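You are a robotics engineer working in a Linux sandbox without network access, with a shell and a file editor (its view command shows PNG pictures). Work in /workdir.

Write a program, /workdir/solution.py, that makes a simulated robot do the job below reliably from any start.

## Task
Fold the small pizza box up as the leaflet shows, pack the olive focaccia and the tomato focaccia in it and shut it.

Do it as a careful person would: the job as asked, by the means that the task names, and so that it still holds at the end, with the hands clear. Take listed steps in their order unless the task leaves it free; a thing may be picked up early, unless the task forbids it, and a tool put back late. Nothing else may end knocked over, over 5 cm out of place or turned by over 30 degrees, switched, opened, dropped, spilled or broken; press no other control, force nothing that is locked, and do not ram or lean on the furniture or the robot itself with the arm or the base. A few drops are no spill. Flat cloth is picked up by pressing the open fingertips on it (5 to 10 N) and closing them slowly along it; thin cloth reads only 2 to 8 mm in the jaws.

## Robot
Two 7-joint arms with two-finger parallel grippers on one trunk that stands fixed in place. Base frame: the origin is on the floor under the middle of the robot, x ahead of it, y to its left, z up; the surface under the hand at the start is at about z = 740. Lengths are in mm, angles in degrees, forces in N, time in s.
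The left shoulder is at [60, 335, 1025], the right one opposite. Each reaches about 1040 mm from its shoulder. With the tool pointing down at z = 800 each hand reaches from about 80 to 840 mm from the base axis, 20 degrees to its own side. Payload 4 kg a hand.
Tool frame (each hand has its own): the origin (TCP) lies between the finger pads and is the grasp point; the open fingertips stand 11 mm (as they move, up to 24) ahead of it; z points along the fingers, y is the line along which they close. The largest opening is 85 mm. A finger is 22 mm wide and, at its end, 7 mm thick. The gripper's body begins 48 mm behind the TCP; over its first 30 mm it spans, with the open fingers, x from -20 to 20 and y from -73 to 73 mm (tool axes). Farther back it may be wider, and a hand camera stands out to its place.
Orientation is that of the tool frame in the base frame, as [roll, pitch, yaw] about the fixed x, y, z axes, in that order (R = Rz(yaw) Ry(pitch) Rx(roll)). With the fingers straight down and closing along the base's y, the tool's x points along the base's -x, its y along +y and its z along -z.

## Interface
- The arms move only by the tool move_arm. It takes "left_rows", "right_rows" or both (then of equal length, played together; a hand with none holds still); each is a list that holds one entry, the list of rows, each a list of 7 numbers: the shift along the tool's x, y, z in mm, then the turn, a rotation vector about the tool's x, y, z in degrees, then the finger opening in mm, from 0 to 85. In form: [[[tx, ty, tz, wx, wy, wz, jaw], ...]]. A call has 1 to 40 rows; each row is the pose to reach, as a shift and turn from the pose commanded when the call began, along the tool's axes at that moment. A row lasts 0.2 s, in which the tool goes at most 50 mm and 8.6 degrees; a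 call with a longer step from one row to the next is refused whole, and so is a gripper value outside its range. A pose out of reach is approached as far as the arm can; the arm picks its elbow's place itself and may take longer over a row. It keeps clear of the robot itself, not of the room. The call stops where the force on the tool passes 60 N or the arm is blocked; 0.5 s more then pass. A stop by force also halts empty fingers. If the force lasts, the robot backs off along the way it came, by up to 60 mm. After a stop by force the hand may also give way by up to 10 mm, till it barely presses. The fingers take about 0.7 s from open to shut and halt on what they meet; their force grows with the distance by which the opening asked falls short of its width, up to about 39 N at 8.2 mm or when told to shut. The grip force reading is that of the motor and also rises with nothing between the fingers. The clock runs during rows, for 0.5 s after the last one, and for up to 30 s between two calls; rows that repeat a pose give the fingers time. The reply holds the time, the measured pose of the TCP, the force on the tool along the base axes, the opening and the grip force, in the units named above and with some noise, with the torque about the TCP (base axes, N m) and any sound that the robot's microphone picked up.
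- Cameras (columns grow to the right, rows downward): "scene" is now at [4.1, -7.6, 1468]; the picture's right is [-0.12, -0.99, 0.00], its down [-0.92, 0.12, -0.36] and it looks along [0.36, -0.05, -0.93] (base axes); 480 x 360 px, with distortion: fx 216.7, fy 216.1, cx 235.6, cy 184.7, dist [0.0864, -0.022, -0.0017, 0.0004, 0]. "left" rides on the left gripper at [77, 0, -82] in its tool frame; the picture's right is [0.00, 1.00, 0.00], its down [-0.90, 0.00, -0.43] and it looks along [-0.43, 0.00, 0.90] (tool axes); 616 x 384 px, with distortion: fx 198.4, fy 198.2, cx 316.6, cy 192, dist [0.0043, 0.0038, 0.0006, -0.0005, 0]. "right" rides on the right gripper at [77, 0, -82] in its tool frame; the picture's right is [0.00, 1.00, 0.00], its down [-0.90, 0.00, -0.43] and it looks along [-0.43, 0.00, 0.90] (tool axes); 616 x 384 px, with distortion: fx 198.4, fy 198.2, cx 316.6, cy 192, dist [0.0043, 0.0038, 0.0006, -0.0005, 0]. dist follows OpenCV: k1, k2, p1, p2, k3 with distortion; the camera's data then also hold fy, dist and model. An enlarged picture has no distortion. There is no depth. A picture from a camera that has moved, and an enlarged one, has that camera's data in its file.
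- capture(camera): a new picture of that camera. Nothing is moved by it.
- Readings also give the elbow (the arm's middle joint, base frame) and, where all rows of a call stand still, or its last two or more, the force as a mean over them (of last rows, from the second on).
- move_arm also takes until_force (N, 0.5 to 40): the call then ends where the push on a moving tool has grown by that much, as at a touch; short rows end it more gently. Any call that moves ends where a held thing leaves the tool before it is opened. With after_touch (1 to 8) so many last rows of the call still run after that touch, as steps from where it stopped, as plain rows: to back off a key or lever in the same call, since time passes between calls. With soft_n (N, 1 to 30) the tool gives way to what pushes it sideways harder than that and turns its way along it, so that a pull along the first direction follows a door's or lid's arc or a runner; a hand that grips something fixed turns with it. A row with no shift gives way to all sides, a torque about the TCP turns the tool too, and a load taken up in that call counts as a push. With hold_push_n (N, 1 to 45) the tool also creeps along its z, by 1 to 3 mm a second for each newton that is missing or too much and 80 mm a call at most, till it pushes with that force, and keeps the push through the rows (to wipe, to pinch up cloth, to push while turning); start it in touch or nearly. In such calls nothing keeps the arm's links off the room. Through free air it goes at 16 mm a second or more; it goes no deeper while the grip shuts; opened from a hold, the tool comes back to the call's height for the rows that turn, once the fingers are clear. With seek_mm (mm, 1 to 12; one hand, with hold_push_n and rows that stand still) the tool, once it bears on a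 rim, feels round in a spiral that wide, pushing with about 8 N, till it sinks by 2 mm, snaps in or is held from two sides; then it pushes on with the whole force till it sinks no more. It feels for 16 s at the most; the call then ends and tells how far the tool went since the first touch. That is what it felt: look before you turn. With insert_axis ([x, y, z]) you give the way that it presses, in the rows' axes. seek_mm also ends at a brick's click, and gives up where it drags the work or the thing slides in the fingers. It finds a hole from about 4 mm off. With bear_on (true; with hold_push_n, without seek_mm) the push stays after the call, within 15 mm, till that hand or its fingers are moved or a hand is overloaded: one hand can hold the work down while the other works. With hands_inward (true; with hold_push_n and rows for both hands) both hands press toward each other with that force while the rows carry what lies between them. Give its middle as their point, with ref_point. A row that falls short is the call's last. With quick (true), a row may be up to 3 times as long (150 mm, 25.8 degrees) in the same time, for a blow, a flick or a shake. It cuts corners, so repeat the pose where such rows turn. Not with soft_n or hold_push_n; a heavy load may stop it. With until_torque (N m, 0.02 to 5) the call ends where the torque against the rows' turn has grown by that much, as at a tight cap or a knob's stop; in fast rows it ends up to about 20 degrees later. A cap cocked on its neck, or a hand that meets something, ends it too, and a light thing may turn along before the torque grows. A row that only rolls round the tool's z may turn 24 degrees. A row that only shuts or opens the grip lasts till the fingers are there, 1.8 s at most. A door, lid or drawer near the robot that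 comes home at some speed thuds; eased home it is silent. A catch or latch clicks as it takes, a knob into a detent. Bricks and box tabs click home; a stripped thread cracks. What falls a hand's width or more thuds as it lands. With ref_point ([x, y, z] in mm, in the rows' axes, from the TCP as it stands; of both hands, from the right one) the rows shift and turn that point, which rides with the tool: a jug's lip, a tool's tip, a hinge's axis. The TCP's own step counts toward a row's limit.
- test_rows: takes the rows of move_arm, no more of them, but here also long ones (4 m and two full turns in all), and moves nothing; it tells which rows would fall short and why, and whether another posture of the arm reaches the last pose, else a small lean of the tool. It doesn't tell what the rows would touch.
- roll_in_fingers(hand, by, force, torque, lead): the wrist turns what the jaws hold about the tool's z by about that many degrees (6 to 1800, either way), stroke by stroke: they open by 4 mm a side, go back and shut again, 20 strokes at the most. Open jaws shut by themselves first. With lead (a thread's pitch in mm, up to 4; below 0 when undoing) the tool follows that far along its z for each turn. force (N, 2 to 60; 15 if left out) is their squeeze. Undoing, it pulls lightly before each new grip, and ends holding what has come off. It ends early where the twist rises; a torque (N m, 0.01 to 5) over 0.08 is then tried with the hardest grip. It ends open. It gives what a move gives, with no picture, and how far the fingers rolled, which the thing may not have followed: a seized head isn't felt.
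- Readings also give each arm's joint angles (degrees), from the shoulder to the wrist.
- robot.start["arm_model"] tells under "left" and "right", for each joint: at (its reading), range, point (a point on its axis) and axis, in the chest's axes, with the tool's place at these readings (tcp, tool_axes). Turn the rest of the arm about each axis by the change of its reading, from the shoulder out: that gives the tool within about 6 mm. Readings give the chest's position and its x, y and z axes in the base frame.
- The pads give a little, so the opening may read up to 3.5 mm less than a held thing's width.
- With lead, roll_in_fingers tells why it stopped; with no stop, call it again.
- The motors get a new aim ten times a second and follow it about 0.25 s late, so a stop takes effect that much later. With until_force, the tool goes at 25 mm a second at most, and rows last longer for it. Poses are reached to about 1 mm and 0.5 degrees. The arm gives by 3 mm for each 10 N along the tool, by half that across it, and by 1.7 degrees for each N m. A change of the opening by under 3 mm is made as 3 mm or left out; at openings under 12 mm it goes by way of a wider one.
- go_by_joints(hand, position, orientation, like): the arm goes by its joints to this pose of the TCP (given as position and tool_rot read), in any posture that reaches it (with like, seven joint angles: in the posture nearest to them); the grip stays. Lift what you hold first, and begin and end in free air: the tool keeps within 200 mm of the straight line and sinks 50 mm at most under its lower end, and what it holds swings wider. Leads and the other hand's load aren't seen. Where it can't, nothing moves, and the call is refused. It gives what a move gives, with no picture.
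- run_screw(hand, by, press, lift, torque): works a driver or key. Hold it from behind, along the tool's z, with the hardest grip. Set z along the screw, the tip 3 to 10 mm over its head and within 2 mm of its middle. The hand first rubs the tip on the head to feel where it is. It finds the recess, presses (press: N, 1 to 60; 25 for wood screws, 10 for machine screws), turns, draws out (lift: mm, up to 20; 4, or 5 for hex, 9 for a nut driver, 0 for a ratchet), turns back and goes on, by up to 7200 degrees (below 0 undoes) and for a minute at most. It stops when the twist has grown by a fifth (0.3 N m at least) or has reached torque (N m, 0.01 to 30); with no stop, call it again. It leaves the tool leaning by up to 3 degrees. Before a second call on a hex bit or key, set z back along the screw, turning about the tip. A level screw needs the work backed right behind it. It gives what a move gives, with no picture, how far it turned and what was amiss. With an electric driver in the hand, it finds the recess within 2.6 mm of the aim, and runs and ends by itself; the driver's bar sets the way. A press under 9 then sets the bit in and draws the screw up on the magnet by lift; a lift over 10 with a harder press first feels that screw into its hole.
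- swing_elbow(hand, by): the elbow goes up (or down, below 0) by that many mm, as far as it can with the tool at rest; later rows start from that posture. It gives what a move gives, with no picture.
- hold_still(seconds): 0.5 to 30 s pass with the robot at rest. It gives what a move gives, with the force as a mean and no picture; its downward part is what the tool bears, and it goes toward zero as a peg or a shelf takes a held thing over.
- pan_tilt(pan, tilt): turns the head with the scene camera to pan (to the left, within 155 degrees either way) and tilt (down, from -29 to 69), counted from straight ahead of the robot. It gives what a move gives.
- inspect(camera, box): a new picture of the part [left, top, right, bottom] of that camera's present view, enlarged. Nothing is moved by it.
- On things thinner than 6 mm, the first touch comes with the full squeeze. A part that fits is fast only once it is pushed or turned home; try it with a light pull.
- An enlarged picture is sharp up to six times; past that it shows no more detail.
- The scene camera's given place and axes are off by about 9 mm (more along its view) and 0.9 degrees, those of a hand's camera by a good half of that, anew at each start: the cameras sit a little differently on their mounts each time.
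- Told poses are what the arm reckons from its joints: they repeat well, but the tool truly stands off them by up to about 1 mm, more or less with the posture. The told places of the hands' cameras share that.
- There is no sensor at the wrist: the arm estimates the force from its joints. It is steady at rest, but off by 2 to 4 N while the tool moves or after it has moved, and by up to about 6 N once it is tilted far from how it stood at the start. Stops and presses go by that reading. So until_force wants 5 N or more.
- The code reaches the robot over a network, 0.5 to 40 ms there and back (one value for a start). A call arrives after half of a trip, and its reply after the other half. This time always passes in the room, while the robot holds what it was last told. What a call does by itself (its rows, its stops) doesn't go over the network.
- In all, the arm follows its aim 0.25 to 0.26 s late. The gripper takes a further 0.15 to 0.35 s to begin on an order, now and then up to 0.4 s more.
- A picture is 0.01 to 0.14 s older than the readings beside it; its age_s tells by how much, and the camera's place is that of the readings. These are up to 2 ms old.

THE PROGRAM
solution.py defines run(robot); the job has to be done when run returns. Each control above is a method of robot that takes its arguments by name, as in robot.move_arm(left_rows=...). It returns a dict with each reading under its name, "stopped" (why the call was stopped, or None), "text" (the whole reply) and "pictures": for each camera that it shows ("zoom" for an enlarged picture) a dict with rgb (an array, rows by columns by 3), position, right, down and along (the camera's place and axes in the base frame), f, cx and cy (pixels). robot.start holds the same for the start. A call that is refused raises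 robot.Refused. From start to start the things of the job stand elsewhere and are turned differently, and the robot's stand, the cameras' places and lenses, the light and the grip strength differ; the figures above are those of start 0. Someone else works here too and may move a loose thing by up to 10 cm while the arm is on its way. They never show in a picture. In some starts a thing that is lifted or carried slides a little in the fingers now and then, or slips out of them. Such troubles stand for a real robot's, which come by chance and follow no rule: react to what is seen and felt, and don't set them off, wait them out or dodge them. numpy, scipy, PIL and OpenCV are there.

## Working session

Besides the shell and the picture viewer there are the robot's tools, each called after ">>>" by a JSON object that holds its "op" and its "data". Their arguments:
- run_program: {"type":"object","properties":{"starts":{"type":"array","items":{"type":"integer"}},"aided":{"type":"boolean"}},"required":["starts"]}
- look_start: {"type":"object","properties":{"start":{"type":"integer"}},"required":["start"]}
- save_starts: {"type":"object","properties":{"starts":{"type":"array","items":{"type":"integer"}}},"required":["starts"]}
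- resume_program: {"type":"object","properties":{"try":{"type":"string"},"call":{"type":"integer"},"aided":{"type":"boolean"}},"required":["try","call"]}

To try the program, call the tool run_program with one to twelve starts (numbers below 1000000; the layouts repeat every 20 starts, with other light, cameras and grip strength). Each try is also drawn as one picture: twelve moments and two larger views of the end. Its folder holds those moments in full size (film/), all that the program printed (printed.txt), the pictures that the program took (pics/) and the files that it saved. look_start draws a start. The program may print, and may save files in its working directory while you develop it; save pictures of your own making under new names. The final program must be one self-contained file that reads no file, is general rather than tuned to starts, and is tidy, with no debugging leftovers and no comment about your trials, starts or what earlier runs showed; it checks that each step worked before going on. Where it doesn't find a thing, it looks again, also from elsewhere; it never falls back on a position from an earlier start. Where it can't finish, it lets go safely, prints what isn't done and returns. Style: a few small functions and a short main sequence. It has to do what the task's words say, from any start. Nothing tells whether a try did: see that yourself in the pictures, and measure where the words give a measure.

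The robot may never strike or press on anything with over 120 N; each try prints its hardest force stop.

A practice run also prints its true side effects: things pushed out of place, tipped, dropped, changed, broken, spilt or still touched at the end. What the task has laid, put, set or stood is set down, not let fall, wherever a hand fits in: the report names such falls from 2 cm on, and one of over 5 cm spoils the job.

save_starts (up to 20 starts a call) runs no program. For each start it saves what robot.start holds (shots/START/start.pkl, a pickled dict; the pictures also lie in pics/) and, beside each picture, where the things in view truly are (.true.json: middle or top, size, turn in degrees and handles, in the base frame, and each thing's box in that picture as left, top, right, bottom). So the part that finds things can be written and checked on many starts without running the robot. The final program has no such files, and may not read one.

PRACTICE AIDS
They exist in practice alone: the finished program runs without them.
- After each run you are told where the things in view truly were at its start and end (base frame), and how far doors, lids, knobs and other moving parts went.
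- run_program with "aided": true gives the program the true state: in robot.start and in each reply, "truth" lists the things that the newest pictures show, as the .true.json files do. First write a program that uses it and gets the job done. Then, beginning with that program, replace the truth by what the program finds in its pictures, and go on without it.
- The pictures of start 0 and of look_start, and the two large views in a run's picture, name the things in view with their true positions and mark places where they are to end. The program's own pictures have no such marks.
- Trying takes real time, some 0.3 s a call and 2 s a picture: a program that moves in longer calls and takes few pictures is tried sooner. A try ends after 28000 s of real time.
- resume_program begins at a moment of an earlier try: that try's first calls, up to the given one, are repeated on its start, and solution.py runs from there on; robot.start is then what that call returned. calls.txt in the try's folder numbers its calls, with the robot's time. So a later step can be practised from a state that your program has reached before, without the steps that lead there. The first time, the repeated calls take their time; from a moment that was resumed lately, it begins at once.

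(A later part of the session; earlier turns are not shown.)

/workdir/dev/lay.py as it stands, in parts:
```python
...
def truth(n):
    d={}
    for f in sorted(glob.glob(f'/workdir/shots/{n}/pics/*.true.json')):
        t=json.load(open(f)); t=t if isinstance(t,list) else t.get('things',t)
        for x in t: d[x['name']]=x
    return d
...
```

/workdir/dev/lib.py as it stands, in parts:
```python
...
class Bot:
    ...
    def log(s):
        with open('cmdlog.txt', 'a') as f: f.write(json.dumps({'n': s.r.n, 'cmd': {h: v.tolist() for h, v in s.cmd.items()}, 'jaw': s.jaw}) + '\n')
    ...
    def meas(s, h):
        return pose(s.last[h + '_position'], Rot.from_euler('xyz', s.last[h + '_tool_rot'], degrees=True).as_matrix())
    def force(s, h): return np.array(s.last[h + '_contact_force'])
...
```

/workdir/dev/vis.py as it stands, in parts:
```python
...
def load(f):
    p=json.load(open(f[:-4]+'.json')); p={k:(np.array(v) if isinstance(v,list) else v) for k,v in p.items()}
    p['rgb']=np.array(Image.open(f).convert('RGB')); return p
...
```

View /tmp/m.png

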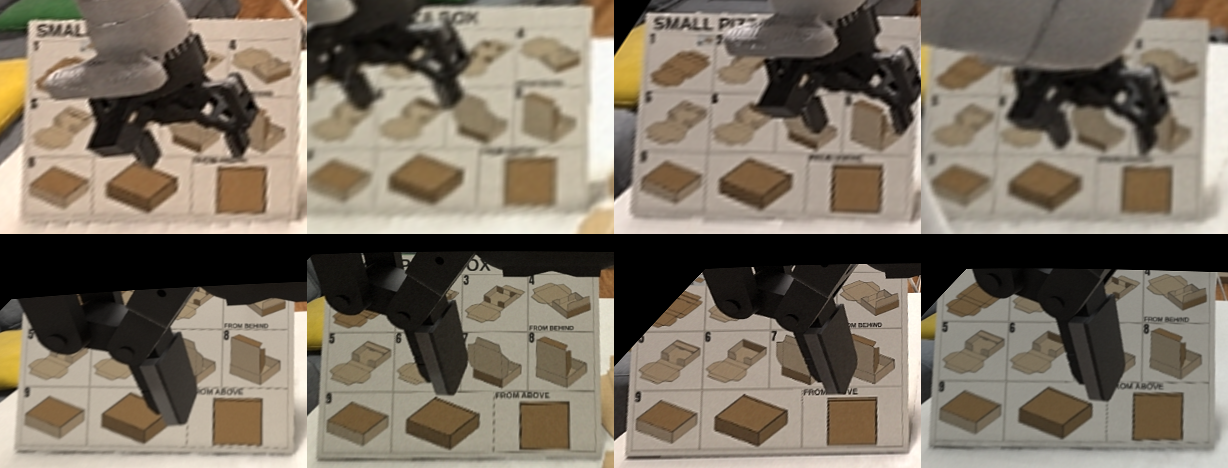

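```bash
cd /workdir
mkdir -p src; python3 - <<'E'
import pickle
s=pickle.load(open('/workdir/shots/3/start.pkl','rb'))
for c,p in s['pictures'].items(): print(c,{k:(v if k!='rgb' else (v.shape,v.dtype)) for k,v in p.items()})
print([k for k in s])
E
cat > src/a_geom.py <<'E'
"""Fold the small pizza box, pack the two focaccias in it and shut it.

Box frame: origin on the table under the middle of the base, X toward the right side, Y toward the lid.
A waypoint is a pair (tool pose, finger opening); None keeps what was last commanded.
Folded card springs back by about half, so panels that must stand alone are creased well past square.
"""
import cv2
import numpy as np
from scipy import ndimage
from scipy.optimize import least_squares
from scipy.spatial.transform import Rotation

TABLE = 740.
CARD = 3.
FOCACCIA_HEIGHT = 19.
HANDS = ('left', 'right')
SIDE = {-1: 'left', 1: 'right'}
SHOULDER = {'left': np.array([60., 335., 1025.]), 'right': np.array([60., -335., 1025.])}
BASE = np.eye(4)


class Snag(Exception):
    """A step did not go as planned."""


# ---------------------------------------------------------------- geometry

def sin(degrees):
    return np.sin(np.radians(degrees))


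def cos(degrees):
    return np.cos(np.radians(degrees))


def unit(vector):
    return np.asarray(vector, float) / np.linalg.norm(vector)


def spin(axis, degrees):
    return Rotation.from_rotvec(unit(axis) * np.radians(degrees)).as_matrix()


def pose(position, rotation=np.eye(3)):
    matrix = np.eye(4)
    matrix[:3, :3], matrix[:3, 3] = rotation, position
    return matrix


def planar(x, y, yaw, z=0.):
    return pose([x, y, z], spin([0, 0, 1], yaw))


def place_of(frame):
    """The x, y and yaw of a frame that lies flat."""
    return np.array([*frame[:2, 3], np.degrees(np.arctan2(frame[1, 0], frame[0, 0]))])


def apply(frame, points):
    return np.asarray(points, float) @ frame[:3, :3].T + frame[:3, 3]


def mirrored(half):
    return half + [(-x, y) for x, y in reversed(half)]


# Panel: (parent, point of the hinge, direction away from the hinge, outline), as the blank lies flat.
PANELS = {
    'base': (None, (0, 0), (1, 0), mirrored([(89, -81), (89, 82)])),
    'front wall': ('base', (0, -81), (0, -1), mirrored([(90.5, -81), (90.5, -130)])),
    'wall top': ('front wall', (0, -130), (0, -1), mirrored([(87, -130), (87, -137)])),
    'inner wall': ('wall top', (0, -137), (0, -1), mirrored([(87, -137), (83.5, -185), (66, -188)])),
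    'back wall': ('base', (0, 82), (0, 1), mirrored([(90.5, 82), (90.5, 131)])),
    'lid': ('back wall', (0, 131), (0, 1), mirrored([(84.5, 131), (84.5, 284)])),
    'lid flap': ('lid', (0, 284), (0, 1), mirrored([(79.5, 284), (67.5, 324.5)])),
}
PANELS.update({
    f'{side} {name}': (parent.format(side), (s * hinge[0], hinge[1]), (s * away[0], away[1]),
                       [(s * x, y) for x, y in outline])
    for s, side in SIDE.items() for name, parent, hinge, away, outline in (
        ('side', 'base', (89, 0), (1, 0), [(89, -78), (138.5, -78), (138.5, 78.5), (89, 78.5)]),
        ('front ear', '{} side', (0, -78), (0, -1),
         [(92, -78), (136.5, -78), (136.5, -118), (127.5, -137.5), (92, -137.5)]),
        ('back ear', '{} side', (0, 78.5), (0, 1),
         [(92.5, 78.5), (136, 78.5), (136, 114), (126, 134.5), (92.5, 134.5)]),
        ('lid wing', 'lid', (84.5, 0), (1, 0),
         [(84.5, 137), (91, 138), (98.5, 142), (109.5, 153), (117.5, 165), (125.3, 182), (125.3, 261), (84.5, 277)]))})


def slabs(box, folds):
    """The corners of both faces of every panel, for a box frame and the angles of its creases."""
    frames, corners = {None: box}, []
    for name, (parent, hinge, away, outline) in PANELS.items():
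        pivot = np.array([*hinge, CARD / 2])
        frames[name] = frames[parent] @ pose(pivot, spin([away[1], -away[0], 0], folds.get(name, 0))) @ pose(-pivot)
        corners.append(apply(frames[name], [[(x, y, z) for x, y in outline] for z in (0, CARD)]))
    return corners


def lid_point(wall, lid, along, inward=0.):
    """A point of the lid in the box frame, for the angles of the back wall and the lid."""
    slope = wall + lid
    return np.array([0, 82 + 49 * cos(wall) + along * cos(slope) - inward * sin(slope),
                     CARD / 2 + 49 * sin(wall) + along * sin(slope) + inward * cos(slope)])
E
cat > src/c_vision.py <<'E'


# ---------------------------------------------------------------- seeing

CELL = 4.
MAP_CORNER, MAP_SHAPE = np.array([-100., -600.]), (330, 380)


def map_points(z):
    """The base-frame points of the table map, at height z."""
    x, y = np.indices(MAP_SHAPE) * CELL + MAP_CORNER[:, None, None]
    return np.dstack([x, y, np.full_like(x, z)])


def fill(shape, polygons):
    """A mask of the convex hulls of point sets given as (column, row)."""
    mask = np.zeros(shape, np.uint8)
    for points in polygons:
        cv2.fillConvexPoly(mask, cv2.convexHull(np.int32(np.round(points.reshape(-1, 2) * 16))), 1, shift=4)
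    return mask


def sample(image, pixels):
    return ndimage.map_coordinates(image, [pixels[..., 1], pixels[..., 0]], order=1)


class View:
    """A picture, with its colours measured against the white of the table."""

    def __init__(self, picture, mount=BASE):
        self.told = pose(picture['position'], np.column_stack([picture[k] for k in ('right', 'down', 'along')]))
        self.frame = self.told @ mount
        self.lens = np.array([[picture['f'], 0, picture['cx']], [0, picture.get('fy', picture['f']), picture['cy']],
                              [0, 0, 1]])
        rgb = cv2.undistort(np.asarray(picture['rgb']), self.lens, np.array(picture.get('dist', [0.] * 5)))
        rgb = cv2.GaussianBlur(rgb.astype(np.float32), (0, 0), .7) + 2
        rgb /= np.median(rgb[rgb[..., 2] >= np.percentile(rgb[..., 2], 80)], axis=0)
        self.light = rgb[..., 0]
        self.brown = np.log(rgb[..., 0] / rgb[..., 2])
        self.red = np.log(rgb[..., 0] / rgb[..., 1])
        self.clear = ndimage.minimum_filter(self.light, 3) > .22
        # +1 on card, -1 on the bare table, 0 where a finger or something dark is in the way.
        self.card = np.clip(self.brown / .15 - 1.4, -1, 1) * self.clear

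    def project(self, points, frame=None):
        seen = apply(np.linalg.inv(self.frame if frame is None else frame), points) @ self.lens.T
        return seen[..., :2] / np.maximum(seen[..., 2:], 1)

    def silhouette(self, corners):
        return fill(self.card.shape, [self.project(slab) for slab in corners])

    def shadow(self, points):
        """Where points appear on the table, in cells of the table map as (column, row)."""
        eye = self.frame[:3, 3]
        on_table = eye + (points - eye) * (eye[2] - TABLE) / (eye[2] - points[..., 2:])
        return ((on_table[..., :2] - MAP_CORNER) / CELL)[..., ::-1]

    def on_map(self, image, z=TABLE):
        return sample(image.astype(np.float32), self.project(map_points(z)))


def search_box(views, box, folds, reach, turns):
    """The place within reach of box, turned by one of turns, where its silhouette covers the most card."""
    maps = [view.on_map(view.card * (view.brown < .62)) for view in views]
    shifts = np.hypot(*(np.indices(MAP_SHAPE) - np.array(MAP_SHAPE)[:, None, None] // 2)) * CELL
    found = []
    for turn in turns:
        corners, score = slabs(box @ planar(0, 0, turn), folds), 0
        for view, card in zip(views, maps):
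            inside = fill(MAP_SHAPE, [view.shadow(slab) for slab in corners])
            pattern = 2. * inside - cv2.dilate(inside, np.ones((13, 13)))
            score = score + cv2.filter2D(card, -1, pattern, borderType=cv2.BORDER_CONSTANT)
        cell = np.unravel_index(np.argmax(np.where(shifts <= reach, score, -np.inf)), MAP_SHAPE)
        found.append((score[cell], turn, *((cell - np.array(MAP_SHAPE) // 2) * CELL)))
    _, turn, dx, dy = max(found)
    return pose([dx, dy, 0]) @ box @ planar(0, 0, turn)


def outline_points(view, corners):
    """Points on the edges of the silhouette, with the outward direction in the picture at each."""
    points, normals = [], []
    for slab in corners:
        middle = view.project(slab.mean(axis=(0, 1)))
        for start, end in zip(slab.swapaxes(0, 1), np.roll(slab, -1, 1).swapaxes(0, 1)):
            count = int(np.linalg.norm(end[0] - start[0]) / 6)
            first, last = view.project([start[0], end[0]])
            normal = unit((last - first)[::-1] * [1, -1] + 1e-9)
            normal *= np.sign(normal @ (first - middle))
            face = np.argmax(view.project((start + end) / 2) @ normal)
            points += list(np.linspace(start[face], end[face], count + 2)[1:-1])
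            normals += [normal] * count
    points, normals = np.array(points), np.array(normals)
    ahead = view.project(points)[:, None] + normals[:, None] * np.array([2.5, 4, 6])[:, None]
    free = sample(view.silhouette(corners), ahead).max(axis=1) == 0
    return points[free], normals[free]


def find_edges(view, corners, reach):
    """Outline points, their normals and the pixels within reach where the card really ends."""
    points, normals = outline_points(view, corners)
    offsets = np.arange(-reach - 3, reach + 3.1, .5)
    lines = view.project(points)[:, None] + normals[:, None] * offsets[:, None]
    brown = sample(np.minimum(view.brown, .45), lines)
    drop = -ndimage.gaussian_filter1d(brown, 2, order=1)
    rows, peak = np.arange(len(points)), 6 + np.argmax(drop[:, 6:-6], axis=1)
    before, at, after = (drop[rows, peak + k] for k in (-1, 0, 1))
    exact = offsets[peak] + .25 * (before - after) / np.minimum(before - 2 * at + after, -1e-6)
    clear = sample(view.clear.astype(np.float32), lines)
    good = ((brown[rows, peak - 6] > .28) & (brown[rows, peak + 6] < .2) & (at >= np.maximum(before, after))
            & (clear[rows, peak - 6] * clear[rows, peak + 6] > .99))
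    return points[good], normals[good], (view.project(points) + normals * exact[:, None])[good]


def nudge(values):
    return pose(values[:3], Rotation.from_rotvec(values[3:], degrees=True).as_matrix())


def fit_box(views, box, folds, cameras=()):
    """Refine the box frame on its edges; returns it with the number of edge points that agree.

    cameras lists groups of views taken by one camera, whose seat on its mount is then fitted as well.
    """
    for reach in (12, 6, 3):
        edges = [find_edges(view, slabs(box, folds), reach) for view in views]

        def frames(values):
            seats = {view: nudge(seat) for seat, group in zip(values[3:].reshape(-1, 6), cameras) for view in group}
            return [view.told @ seats[view] if view in seats else view.frame for view in views]

        def misses(values):
            moved = box @ planar(*values[:3]) @ np.linalg.inv(box)
            gaps = [np.sum((view.project(apply(moved, points), frame) - pixels) * normals, axis=1)
                    for view, frame, (points, normals, pixels) in zip(views, frames(values), edges)]
            return np.concatenate([*gaps, values[:3] / 100, (values[3:].reshape(-1, 2, 3) * [[.15], [1]]).ravel()])

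        fit = least_squares(misses, np.zeros(3 + 6 * len(cameras)), loss='cauchy', f_scale=reach / 4)
        box = box @ planar(*fit.x[:3])
        for view, frame in zip(views, frames(fit.x)):
            view.frame = frame
    return box, int(np.sum(np.abs(fit.fun) < 1.5))


def read_fold(views, box, folds, name, angles):
    """The one of angles at which the named crease makes the silhouette fit the pictures best."""
    def score(angle):
        corners = slabs(box, {**folds, name: angle})
        return sum(np.sum(view.card * view.silhouette(corners)) for view in views) - abs(angle - folds.get(name, 0)) / 4
    return max(angles, key=score)


def patches(mask, smallest, largest):
    """The cells of each connected patch of a mask whose size lies between the limits."""
    labels, count = ndimage.label(mask)
    sizes = np.bincount(labels.ravel(), minlength=count + 1)
    return [labels == k for k in range(1, count + 1) if smallest <= sizes[k] <= largest]


def find_table_edge(view):
    white = view.on_map(view.clear & (view.brown < .2) & (view.light > .55)) > .5
    white = ndimage.binary_opening(white, np.ones((10, 1)))
    x, y = map_points(TABLE)[:, 0, 0], map_points(TABLE)[0, :, 1]
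    return float(np.median(x[np.argmax(white & (x > 150)[:, None], axis=0)][(y > -250) & (y < 450)]))


def find_leaflet(view, edge):
    """The frame at the middle of the leaflet's lower edge, from the dark drawings in its lowest row, or None."""
    points = map_points(TABLE + 43)
    dark = view.on_map((view.brown > .45) & (view.light > .16) & (view.light < .62), TABLE + 43) > .5
    dark = ndimage.binary_opening(dark & (points[..., 0] > edge + 120), np.ones((5, 5)))
    spots = sorted((points[patch].mean(axis=0)[:2] for patch in patches(dark, 120, 700)), key=lambda spot: spot[1])
    for square in spots:
        for drawing in spots:
            along = square - drawing
            if 138 < np.linalg.norm(along) < 168 and unit(along)[1] < -.8:
                return planar(*square, np.degrees(np.arctan2(along[1], along[0])), TABLE) @ pose([-127, -22, 0])
    return None


def find_focaccias(view, top, around, reach):
    """Frames (Y lengthwise) of the focaccias near a point whose tops lie at that height, with their toppings."""
    offsets = np.dstack([*np.meshgrid(*[np.arange(-reach, reach, 1.5)] * 2), np.zeros([int(np.ceil(2 * reach / 1.5))] * 2)])
    points = offsets + [*around[:2], top]
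    pixels = view.project(points)
    brown, light, red = (sample(image, pixels) for image in (view.brown, view.light, view.red))
    crust = ndimage.binary_opening(ndimage.binary_fill_holes((brown > .68) & (light > .5)), np.ones((5, 5)))
    found = []
    for patch in patches(crust, 1400, 3800):
        middle, size, turn = cv2.minAreaRect(np.float32(points[patch][:, :2]))
        if 36 < min(size) < 70 and 92 < max(size) < 135:
            topping = 'tomato' if np.mean(red[patch] > .65) > .03 else 'olive'
            found.append((topping, planar(*middle, turn if size[0] < size[1] else turn + 90, top)))
    return found
E
cat > dev/t1.py <<'E'
import sys,pickle,time; sys.path.insert(0,'/workdir/dev')
from lay import truth
exec(open('/workdir/src/a_geom.py').read()+open('/workdir/src/c_vision.py').read())
np.set_printoptions(precision=1,suppress=True,linewidth=200)
for n in range(20):
    s=pickle.load(open(f'/workdir/shots/{n}/start.pkl','rb')); d=truth(n); t0=time.time()
    V={c:View(p) for c,p in s['pictures'].items()}
    t=d['small pizza box']; T=np.array([*t['centre'][:2],t['yaw']])
    B=search_box([V['scene']],planar(500,150,0,TABLE),{},400,range(-180,180,5)); e0=place_of(B)-T
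    B1,k1=fit_box([V['left'],V['right']],B,{})
    B2,k2=fit_box(list(V.values()),B1,{},[[v] for v in V.values()])
    edge=find_table_edge(V['scene'])
    L=[find_leaflet(V[c],edge) for c in ('scene','left')]
    lt=d.get('pizza box leaflet'); lt=lt and place_of(planar(*lt['centre'][:2],lt['yaw'])@pose([210,-96.5,0]))
    print(n,e0,place_of(B1)-T,k1,place_of(B2)-T,k2,'edge',edge,*[None if l is None else place_of(l@pose([210,0,0])).round() for l in L],lt,f'{time.time()-t0:.1f}s')
    out=[]
    for c in ('scene','right'):
        for name,F in find_focaccias(V[c],768,(500,-100),300):
            t=d.get(name+' focaccia'); e=t and place_of(F)-[*t['centre'][:2],t['yaw']]
            if t: e[2]=(e[2]+90)%180-90
            out.append(f'{c[0]}{name[0]}{e}')
    print('     ',*out)
E
python3 dev/t1.py
```

```text
scene {'position': array([  11.2,    2.2, 1473.2]), 'right': array([ 0.032 , -0.9995,  0.    ]), 'down': array([-0.8996, -0.0288, -0.4357]), 'along': array([ 0.4355,  0.0139, -0.9001]), 'f': 206.5, 'cx': 235.6, 'cy': 184.7, 'fy': 205.9, 'dist': array([ 0.0864, -0.022 , -0.0017,  0.0004,  0.    ]), 'model': 'radial', 'age_s': 0.133, 'rgb': ((360, 480, 3), dtype('uint8'))}
right {'position': array([ 376.1,  -77.9, 1141.1]), 'right': array([-0.0013,  1.    , -0.0018]), 'down': array([0.9026, 0.0019, 0.4304]), 'along': array([ 0.4304, -0.001 , -0.9026]), 'f': 198.4, 'cx': 316.6, 'cy': 192.0, 'fy': 198.2, 'dist': array([ 0.0043,  0.0038,  0.0006, -0.0005,  0.    ]), 'model': 'radial', 'age_s': 0.111, 'rgb': ((384, 616, 3), dtype('uint8'))}
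left {'position': array([ 430.6,  372.5, 1085.5]), 'right': array([-3.0e-04,  1.0e+00, -1.2e-03]), 'down': array([9.025e-01, 8.000e-04, 4.309e-01]), 'along': array([ 4.309e-01, -9.000e-04, -9.025e-01]), 'f': 198.4, 'cx': 316.6, 'cy': 192.0, 'fy': 198.2, 'dist': array([ 0.0043,  0.0038,  0.0006, -0.0005,  0.    ]), 'model': 'radial', 'age_s': 0.108, 'rgb': ((384, 616, 3), dtype('uint8'))}
['stopped', 'text', 'time_s', 'left_position', 'left_tool_rot', 'left_contact_force', 'left_wrist_torque', 'left_opening', 'left_grasp_force', 'left_joint angles', 'left_elbow', 'right_position', 'right_tool_rot', 'right_contact_force', 'right_wrist_torque', 'right_opening', 'right_grasp_force', 'right_joint angles', 'right_elbow', 'chest position', 'chest axes', 'head pan, tilt', 'pictures', 'arm_model']
0 [24. -1.  1.] [ 3.8 -3.8 -0.1] 194 [ 1.4  7.3 -0.3] 663 edge 224.0 [532. 356. -96.] [533. 354. -96.] None 1.5s
      so[-9.7  3.3  1.2] st[-9.2  4.3  1. ] ro[-1.1  5.7  0.2] rt[-2.9  4.6  0. ]
1 [10. -2. -2.] [-4.7  0.  -2. ] 196 [-1.2  3.2 -0.9] 553 edge 324.0 [ 584.  345. -107.] [ 585.  342. -106.] None 1.2s
      so[  81.2 -209.    73. ] so[-352.1 -128.4   18.9] st[-14.1   1.3   0.8] so[-14.4   0.9  -1.5] ro[  80.5 -208.2   73. ] rt[-7.5 -0.4 -1. ] ro[-7.6 -1.4 -1.3]
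2 [ 1.  4. -1.] [-1.  -1.5  0.3] 196 [-3.8  1.2 -0.1] 510 edge 220.0 None None None 1.1s
      so[-13.4  -4.   -1.3] so[54.9 47.   3.7] ro[ 175.2 -196.2   55. ] ro[-5.5 -0.8 -0.5] rt[-7.3 -2.2 -0.9]
3 [ 0. -3.  0.] [-1.8  1.2  0. ] 176 [-3.9  0.8  0.6] 509 edge 220.0 [620. 365. -98.] [617. 362. -98.] [618.6 358.3 -97. ] 1.2s
      so[-10.9  -3.6   0. ] st[-10.   -3.5   0.5] ro[-3.5 -2.   0.6] rt[-4.  -2.   0.1]
4 [-3.  3. -1.] [-3.6 14.6 -0.2] 191 [1.4 4.5 0.4] 640 edge 272.0 None None None 1.2s
      so[-8.2 -1.  -2.1] so[-87.7  17.7   6.9] ro[  77.2 -208.5  -76. ] ro[ 1.   0.6 -0.3] rt[0.3 1.1 0.9]
5 [14. -7.  1.] [ 2.4  0.5 -0. ] 318 [-0.9 -0.8  0.4] 643 edge 272.0 [ 627.  375. -112.] [ 625.  369. -111.] None 1.1s
      so[-9.8 -4.8 -3.5] so[-91.3  -0.7   5.7] ro[ 107.2 -233.2  -86. ] ro[-1.2 -4.6  0.6] rt[ 0.  -4.2  0. ]
6 [-7.  2.  2.] [-3.2 -1.4  0.2] 184 [-0.5  1.4 -0.7] 632 edge 220.0 [534. 471. -93.] [538. 465. -92.] [530.8 461.7 -91. ] 1.3s
      so[ -3.9 -86.4   3.5] so[-11.9  -3.9  -0.9] rt[-3.1 -0.2 -0.4] ro[-2.6 -2.7 -1.3]
7 [-6.  2. -1.] [-3.6 -4.  -0. ] 238 [-3.9  0.   0.2] 542 edge 220.0 None None None 1.2s
      so[ -9.7 -87.2   3.7] so[-12.   -2.5   2. ] rt[-2.2 -3.2 -2. ] ro[-3.6 -3.   0.9]
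8 [25.  0.  2.] [ 1.4  1.9 -0.1] 180 [ 1.5  3.7 -0.1] 583 edge 276.0 [624. 388. -84.] [626. 387. -84.] None 1.3s
      so[-9.8  1.5 -0. ] so[-9.4 84.1  3.4] ro[-1.5 -1.5 -0. ] ro[-5.1 82.7  3.4]
9 [-9. 17. -1.] [-2.1  0.5 -0.3] 237 [ 0.1 -0.3 -0.2] 583 edge 320.0 [678. 392. -88.] [676. 389. -87.] [673.2 384.4 -85. ] 1.3s
      so[-14.   -4.9  -0.9] so[ 7.2 76.7  4.7] ro[-5.8 -4.4 -0.4] ro[14.8 75.6  5.2]
10 [ 5. 15. -3.] [ 5.2 -5.2 -0.6] 259 [ 5.9  5.3 -0.3] 638 edge 276.0 None [681. 458. -94.] None 1.2s
      so[-61.7 -57.7   4.7] so[-5.1  3.1  1. ] ro[ 131.  -208.8   46. ] rt[3.7 2.5 0.6] ro[ 1.6  0.9 -0.1]
11 [-13. -13.  -1.] [-7.1  0.1 -0.6] 171 [ 2.1 -2.6 -0.5] 588 edge 272.0 [ 607.  433. -108.] None None 1.3s
      so[-11.9  -7.7  -0.7] so[11.4 73.2  4.2] ro[-2.5 -5.3 -0.1] ro[19.1 73.7  3. ]
12 [3. 1. 2.] [-2.9 -3.2  0.1] 201 [2.7 1.6 0.1] 597 edge 320.0 None None None 1.2s
      so[-62.6 -63.1   4. ] so[-9.1 -0.6 -1. ] rt[-2.1 -2.1  0.2] ro[-3.5 -3.3 -1. ]
13 [ 0.  9. -0.] [ 0.5  2.1 -1.3] 105 [ 4.3 -1.9 -0. ] 483 edge 280.0 None None None 1.2s
      st[-2.4 -4.3 -0.6] so[-3.4 -3.8 -0.3] rt[ 5.3 -5.1  0.8] ro[ 4.9 -5.6  0.8]
14 [-4. 16.  2.] [-4.4  0.9 -0.6] 211 [-3.4  5.2 -0.3] 640 edge 268.0 [653. 334. -91.] [656. 497. -91.] None 1.3s
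      so[-43.1  82.5   6.2] ro[-13.8   7.1   0.1] rt[-11.8   3.8   3. ]
15 [  9. -12.   2.] [-5.3  1.1 -0.8] 155 [ 5.9  3.  -0.4] 599 edge 280.0 [577. 293. -94.] [576. 290. -93.] None 1.3s
      st[3.9 0.5 0.5] so[1.7 0.1 3.8] ro[ 83.5 -28.3   4.4] ro[ 5.9 -2.5 -0.1]
16 [ 7. 17.  2.] [-4.4 -1.9 -0.1] 332 [-2.9  0.7 -0.2] 585 edge 216.0 [613. 459. -90.] [613. 453. -90.] [613.2 448.3 -89. ] 1.1s
      so[-11.1  -6.4   0.2] so[-37.4  72.6   4. ] ro[-6.6 -4.  -0.1] ro[-31.4  74.8   4.6]
17 [ 4. -1.  1.] [ 5.7 -3.9  0.5] 250 [1.4 3.2 0. ] 559 edge 268.0 [624. 382. -99.] [629. 380. -98.] None 1.2s
      so[-322.  -187.2   61. ] so[-7.8  0.2  0.5] so[-51.2  70.4   7.5] ro[-1.2 -2.3  0.6] ro[-43.9  67.6   4.7]
18 [17. 18.  2.] [ 2.  -0.5  0.6] 145 [7.2 2.2 0.4] 620 edge 228.0 [652. 377. -86.] [649. 372. -86.] None 1.3s
      so[-4.1  0.8  1.5] so[44.1 70.2  3.5] ro[ 6.9  2.7 -0. ] rt[ 5.7  1.1 -0.3]
19 [-11.  -7.  -1.] [ 2.  -3.4  0.3] 282 [-0.1  1.  -0.2] 610 edge 268.0 [612. 437. -93.] [608. 430. -92.] [603.8 425.7 -91. ] 1.2s
      so[-15.5  -1.9  -0.2] so[-54.   69.4   3. ] ro[-3.2 -2.6 -0.1] rt[-1.9 -1.9  0.2]
```

```bash
cd /workdir; ls; ls src dev
```

```text
__pycache__
dev
pics
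runs
shots
solution.py
src
start0
dev:
e1.py
e10.py
e11.py
e12.py
e13.py
e2.py
e3.py
e4.py
e5.py
e6.py
e7.py
e8.py
e9.py
lay.py
lib.py
lid.py
lid_040.py
lid_old.py
m1.py
m2.py
m3.py
m4.py
m5.py
m6.py
mk.sh
mont.py
p.sh
steps.py
t1.py
vis.py

src:
a_geom.py
c_vision.py
```

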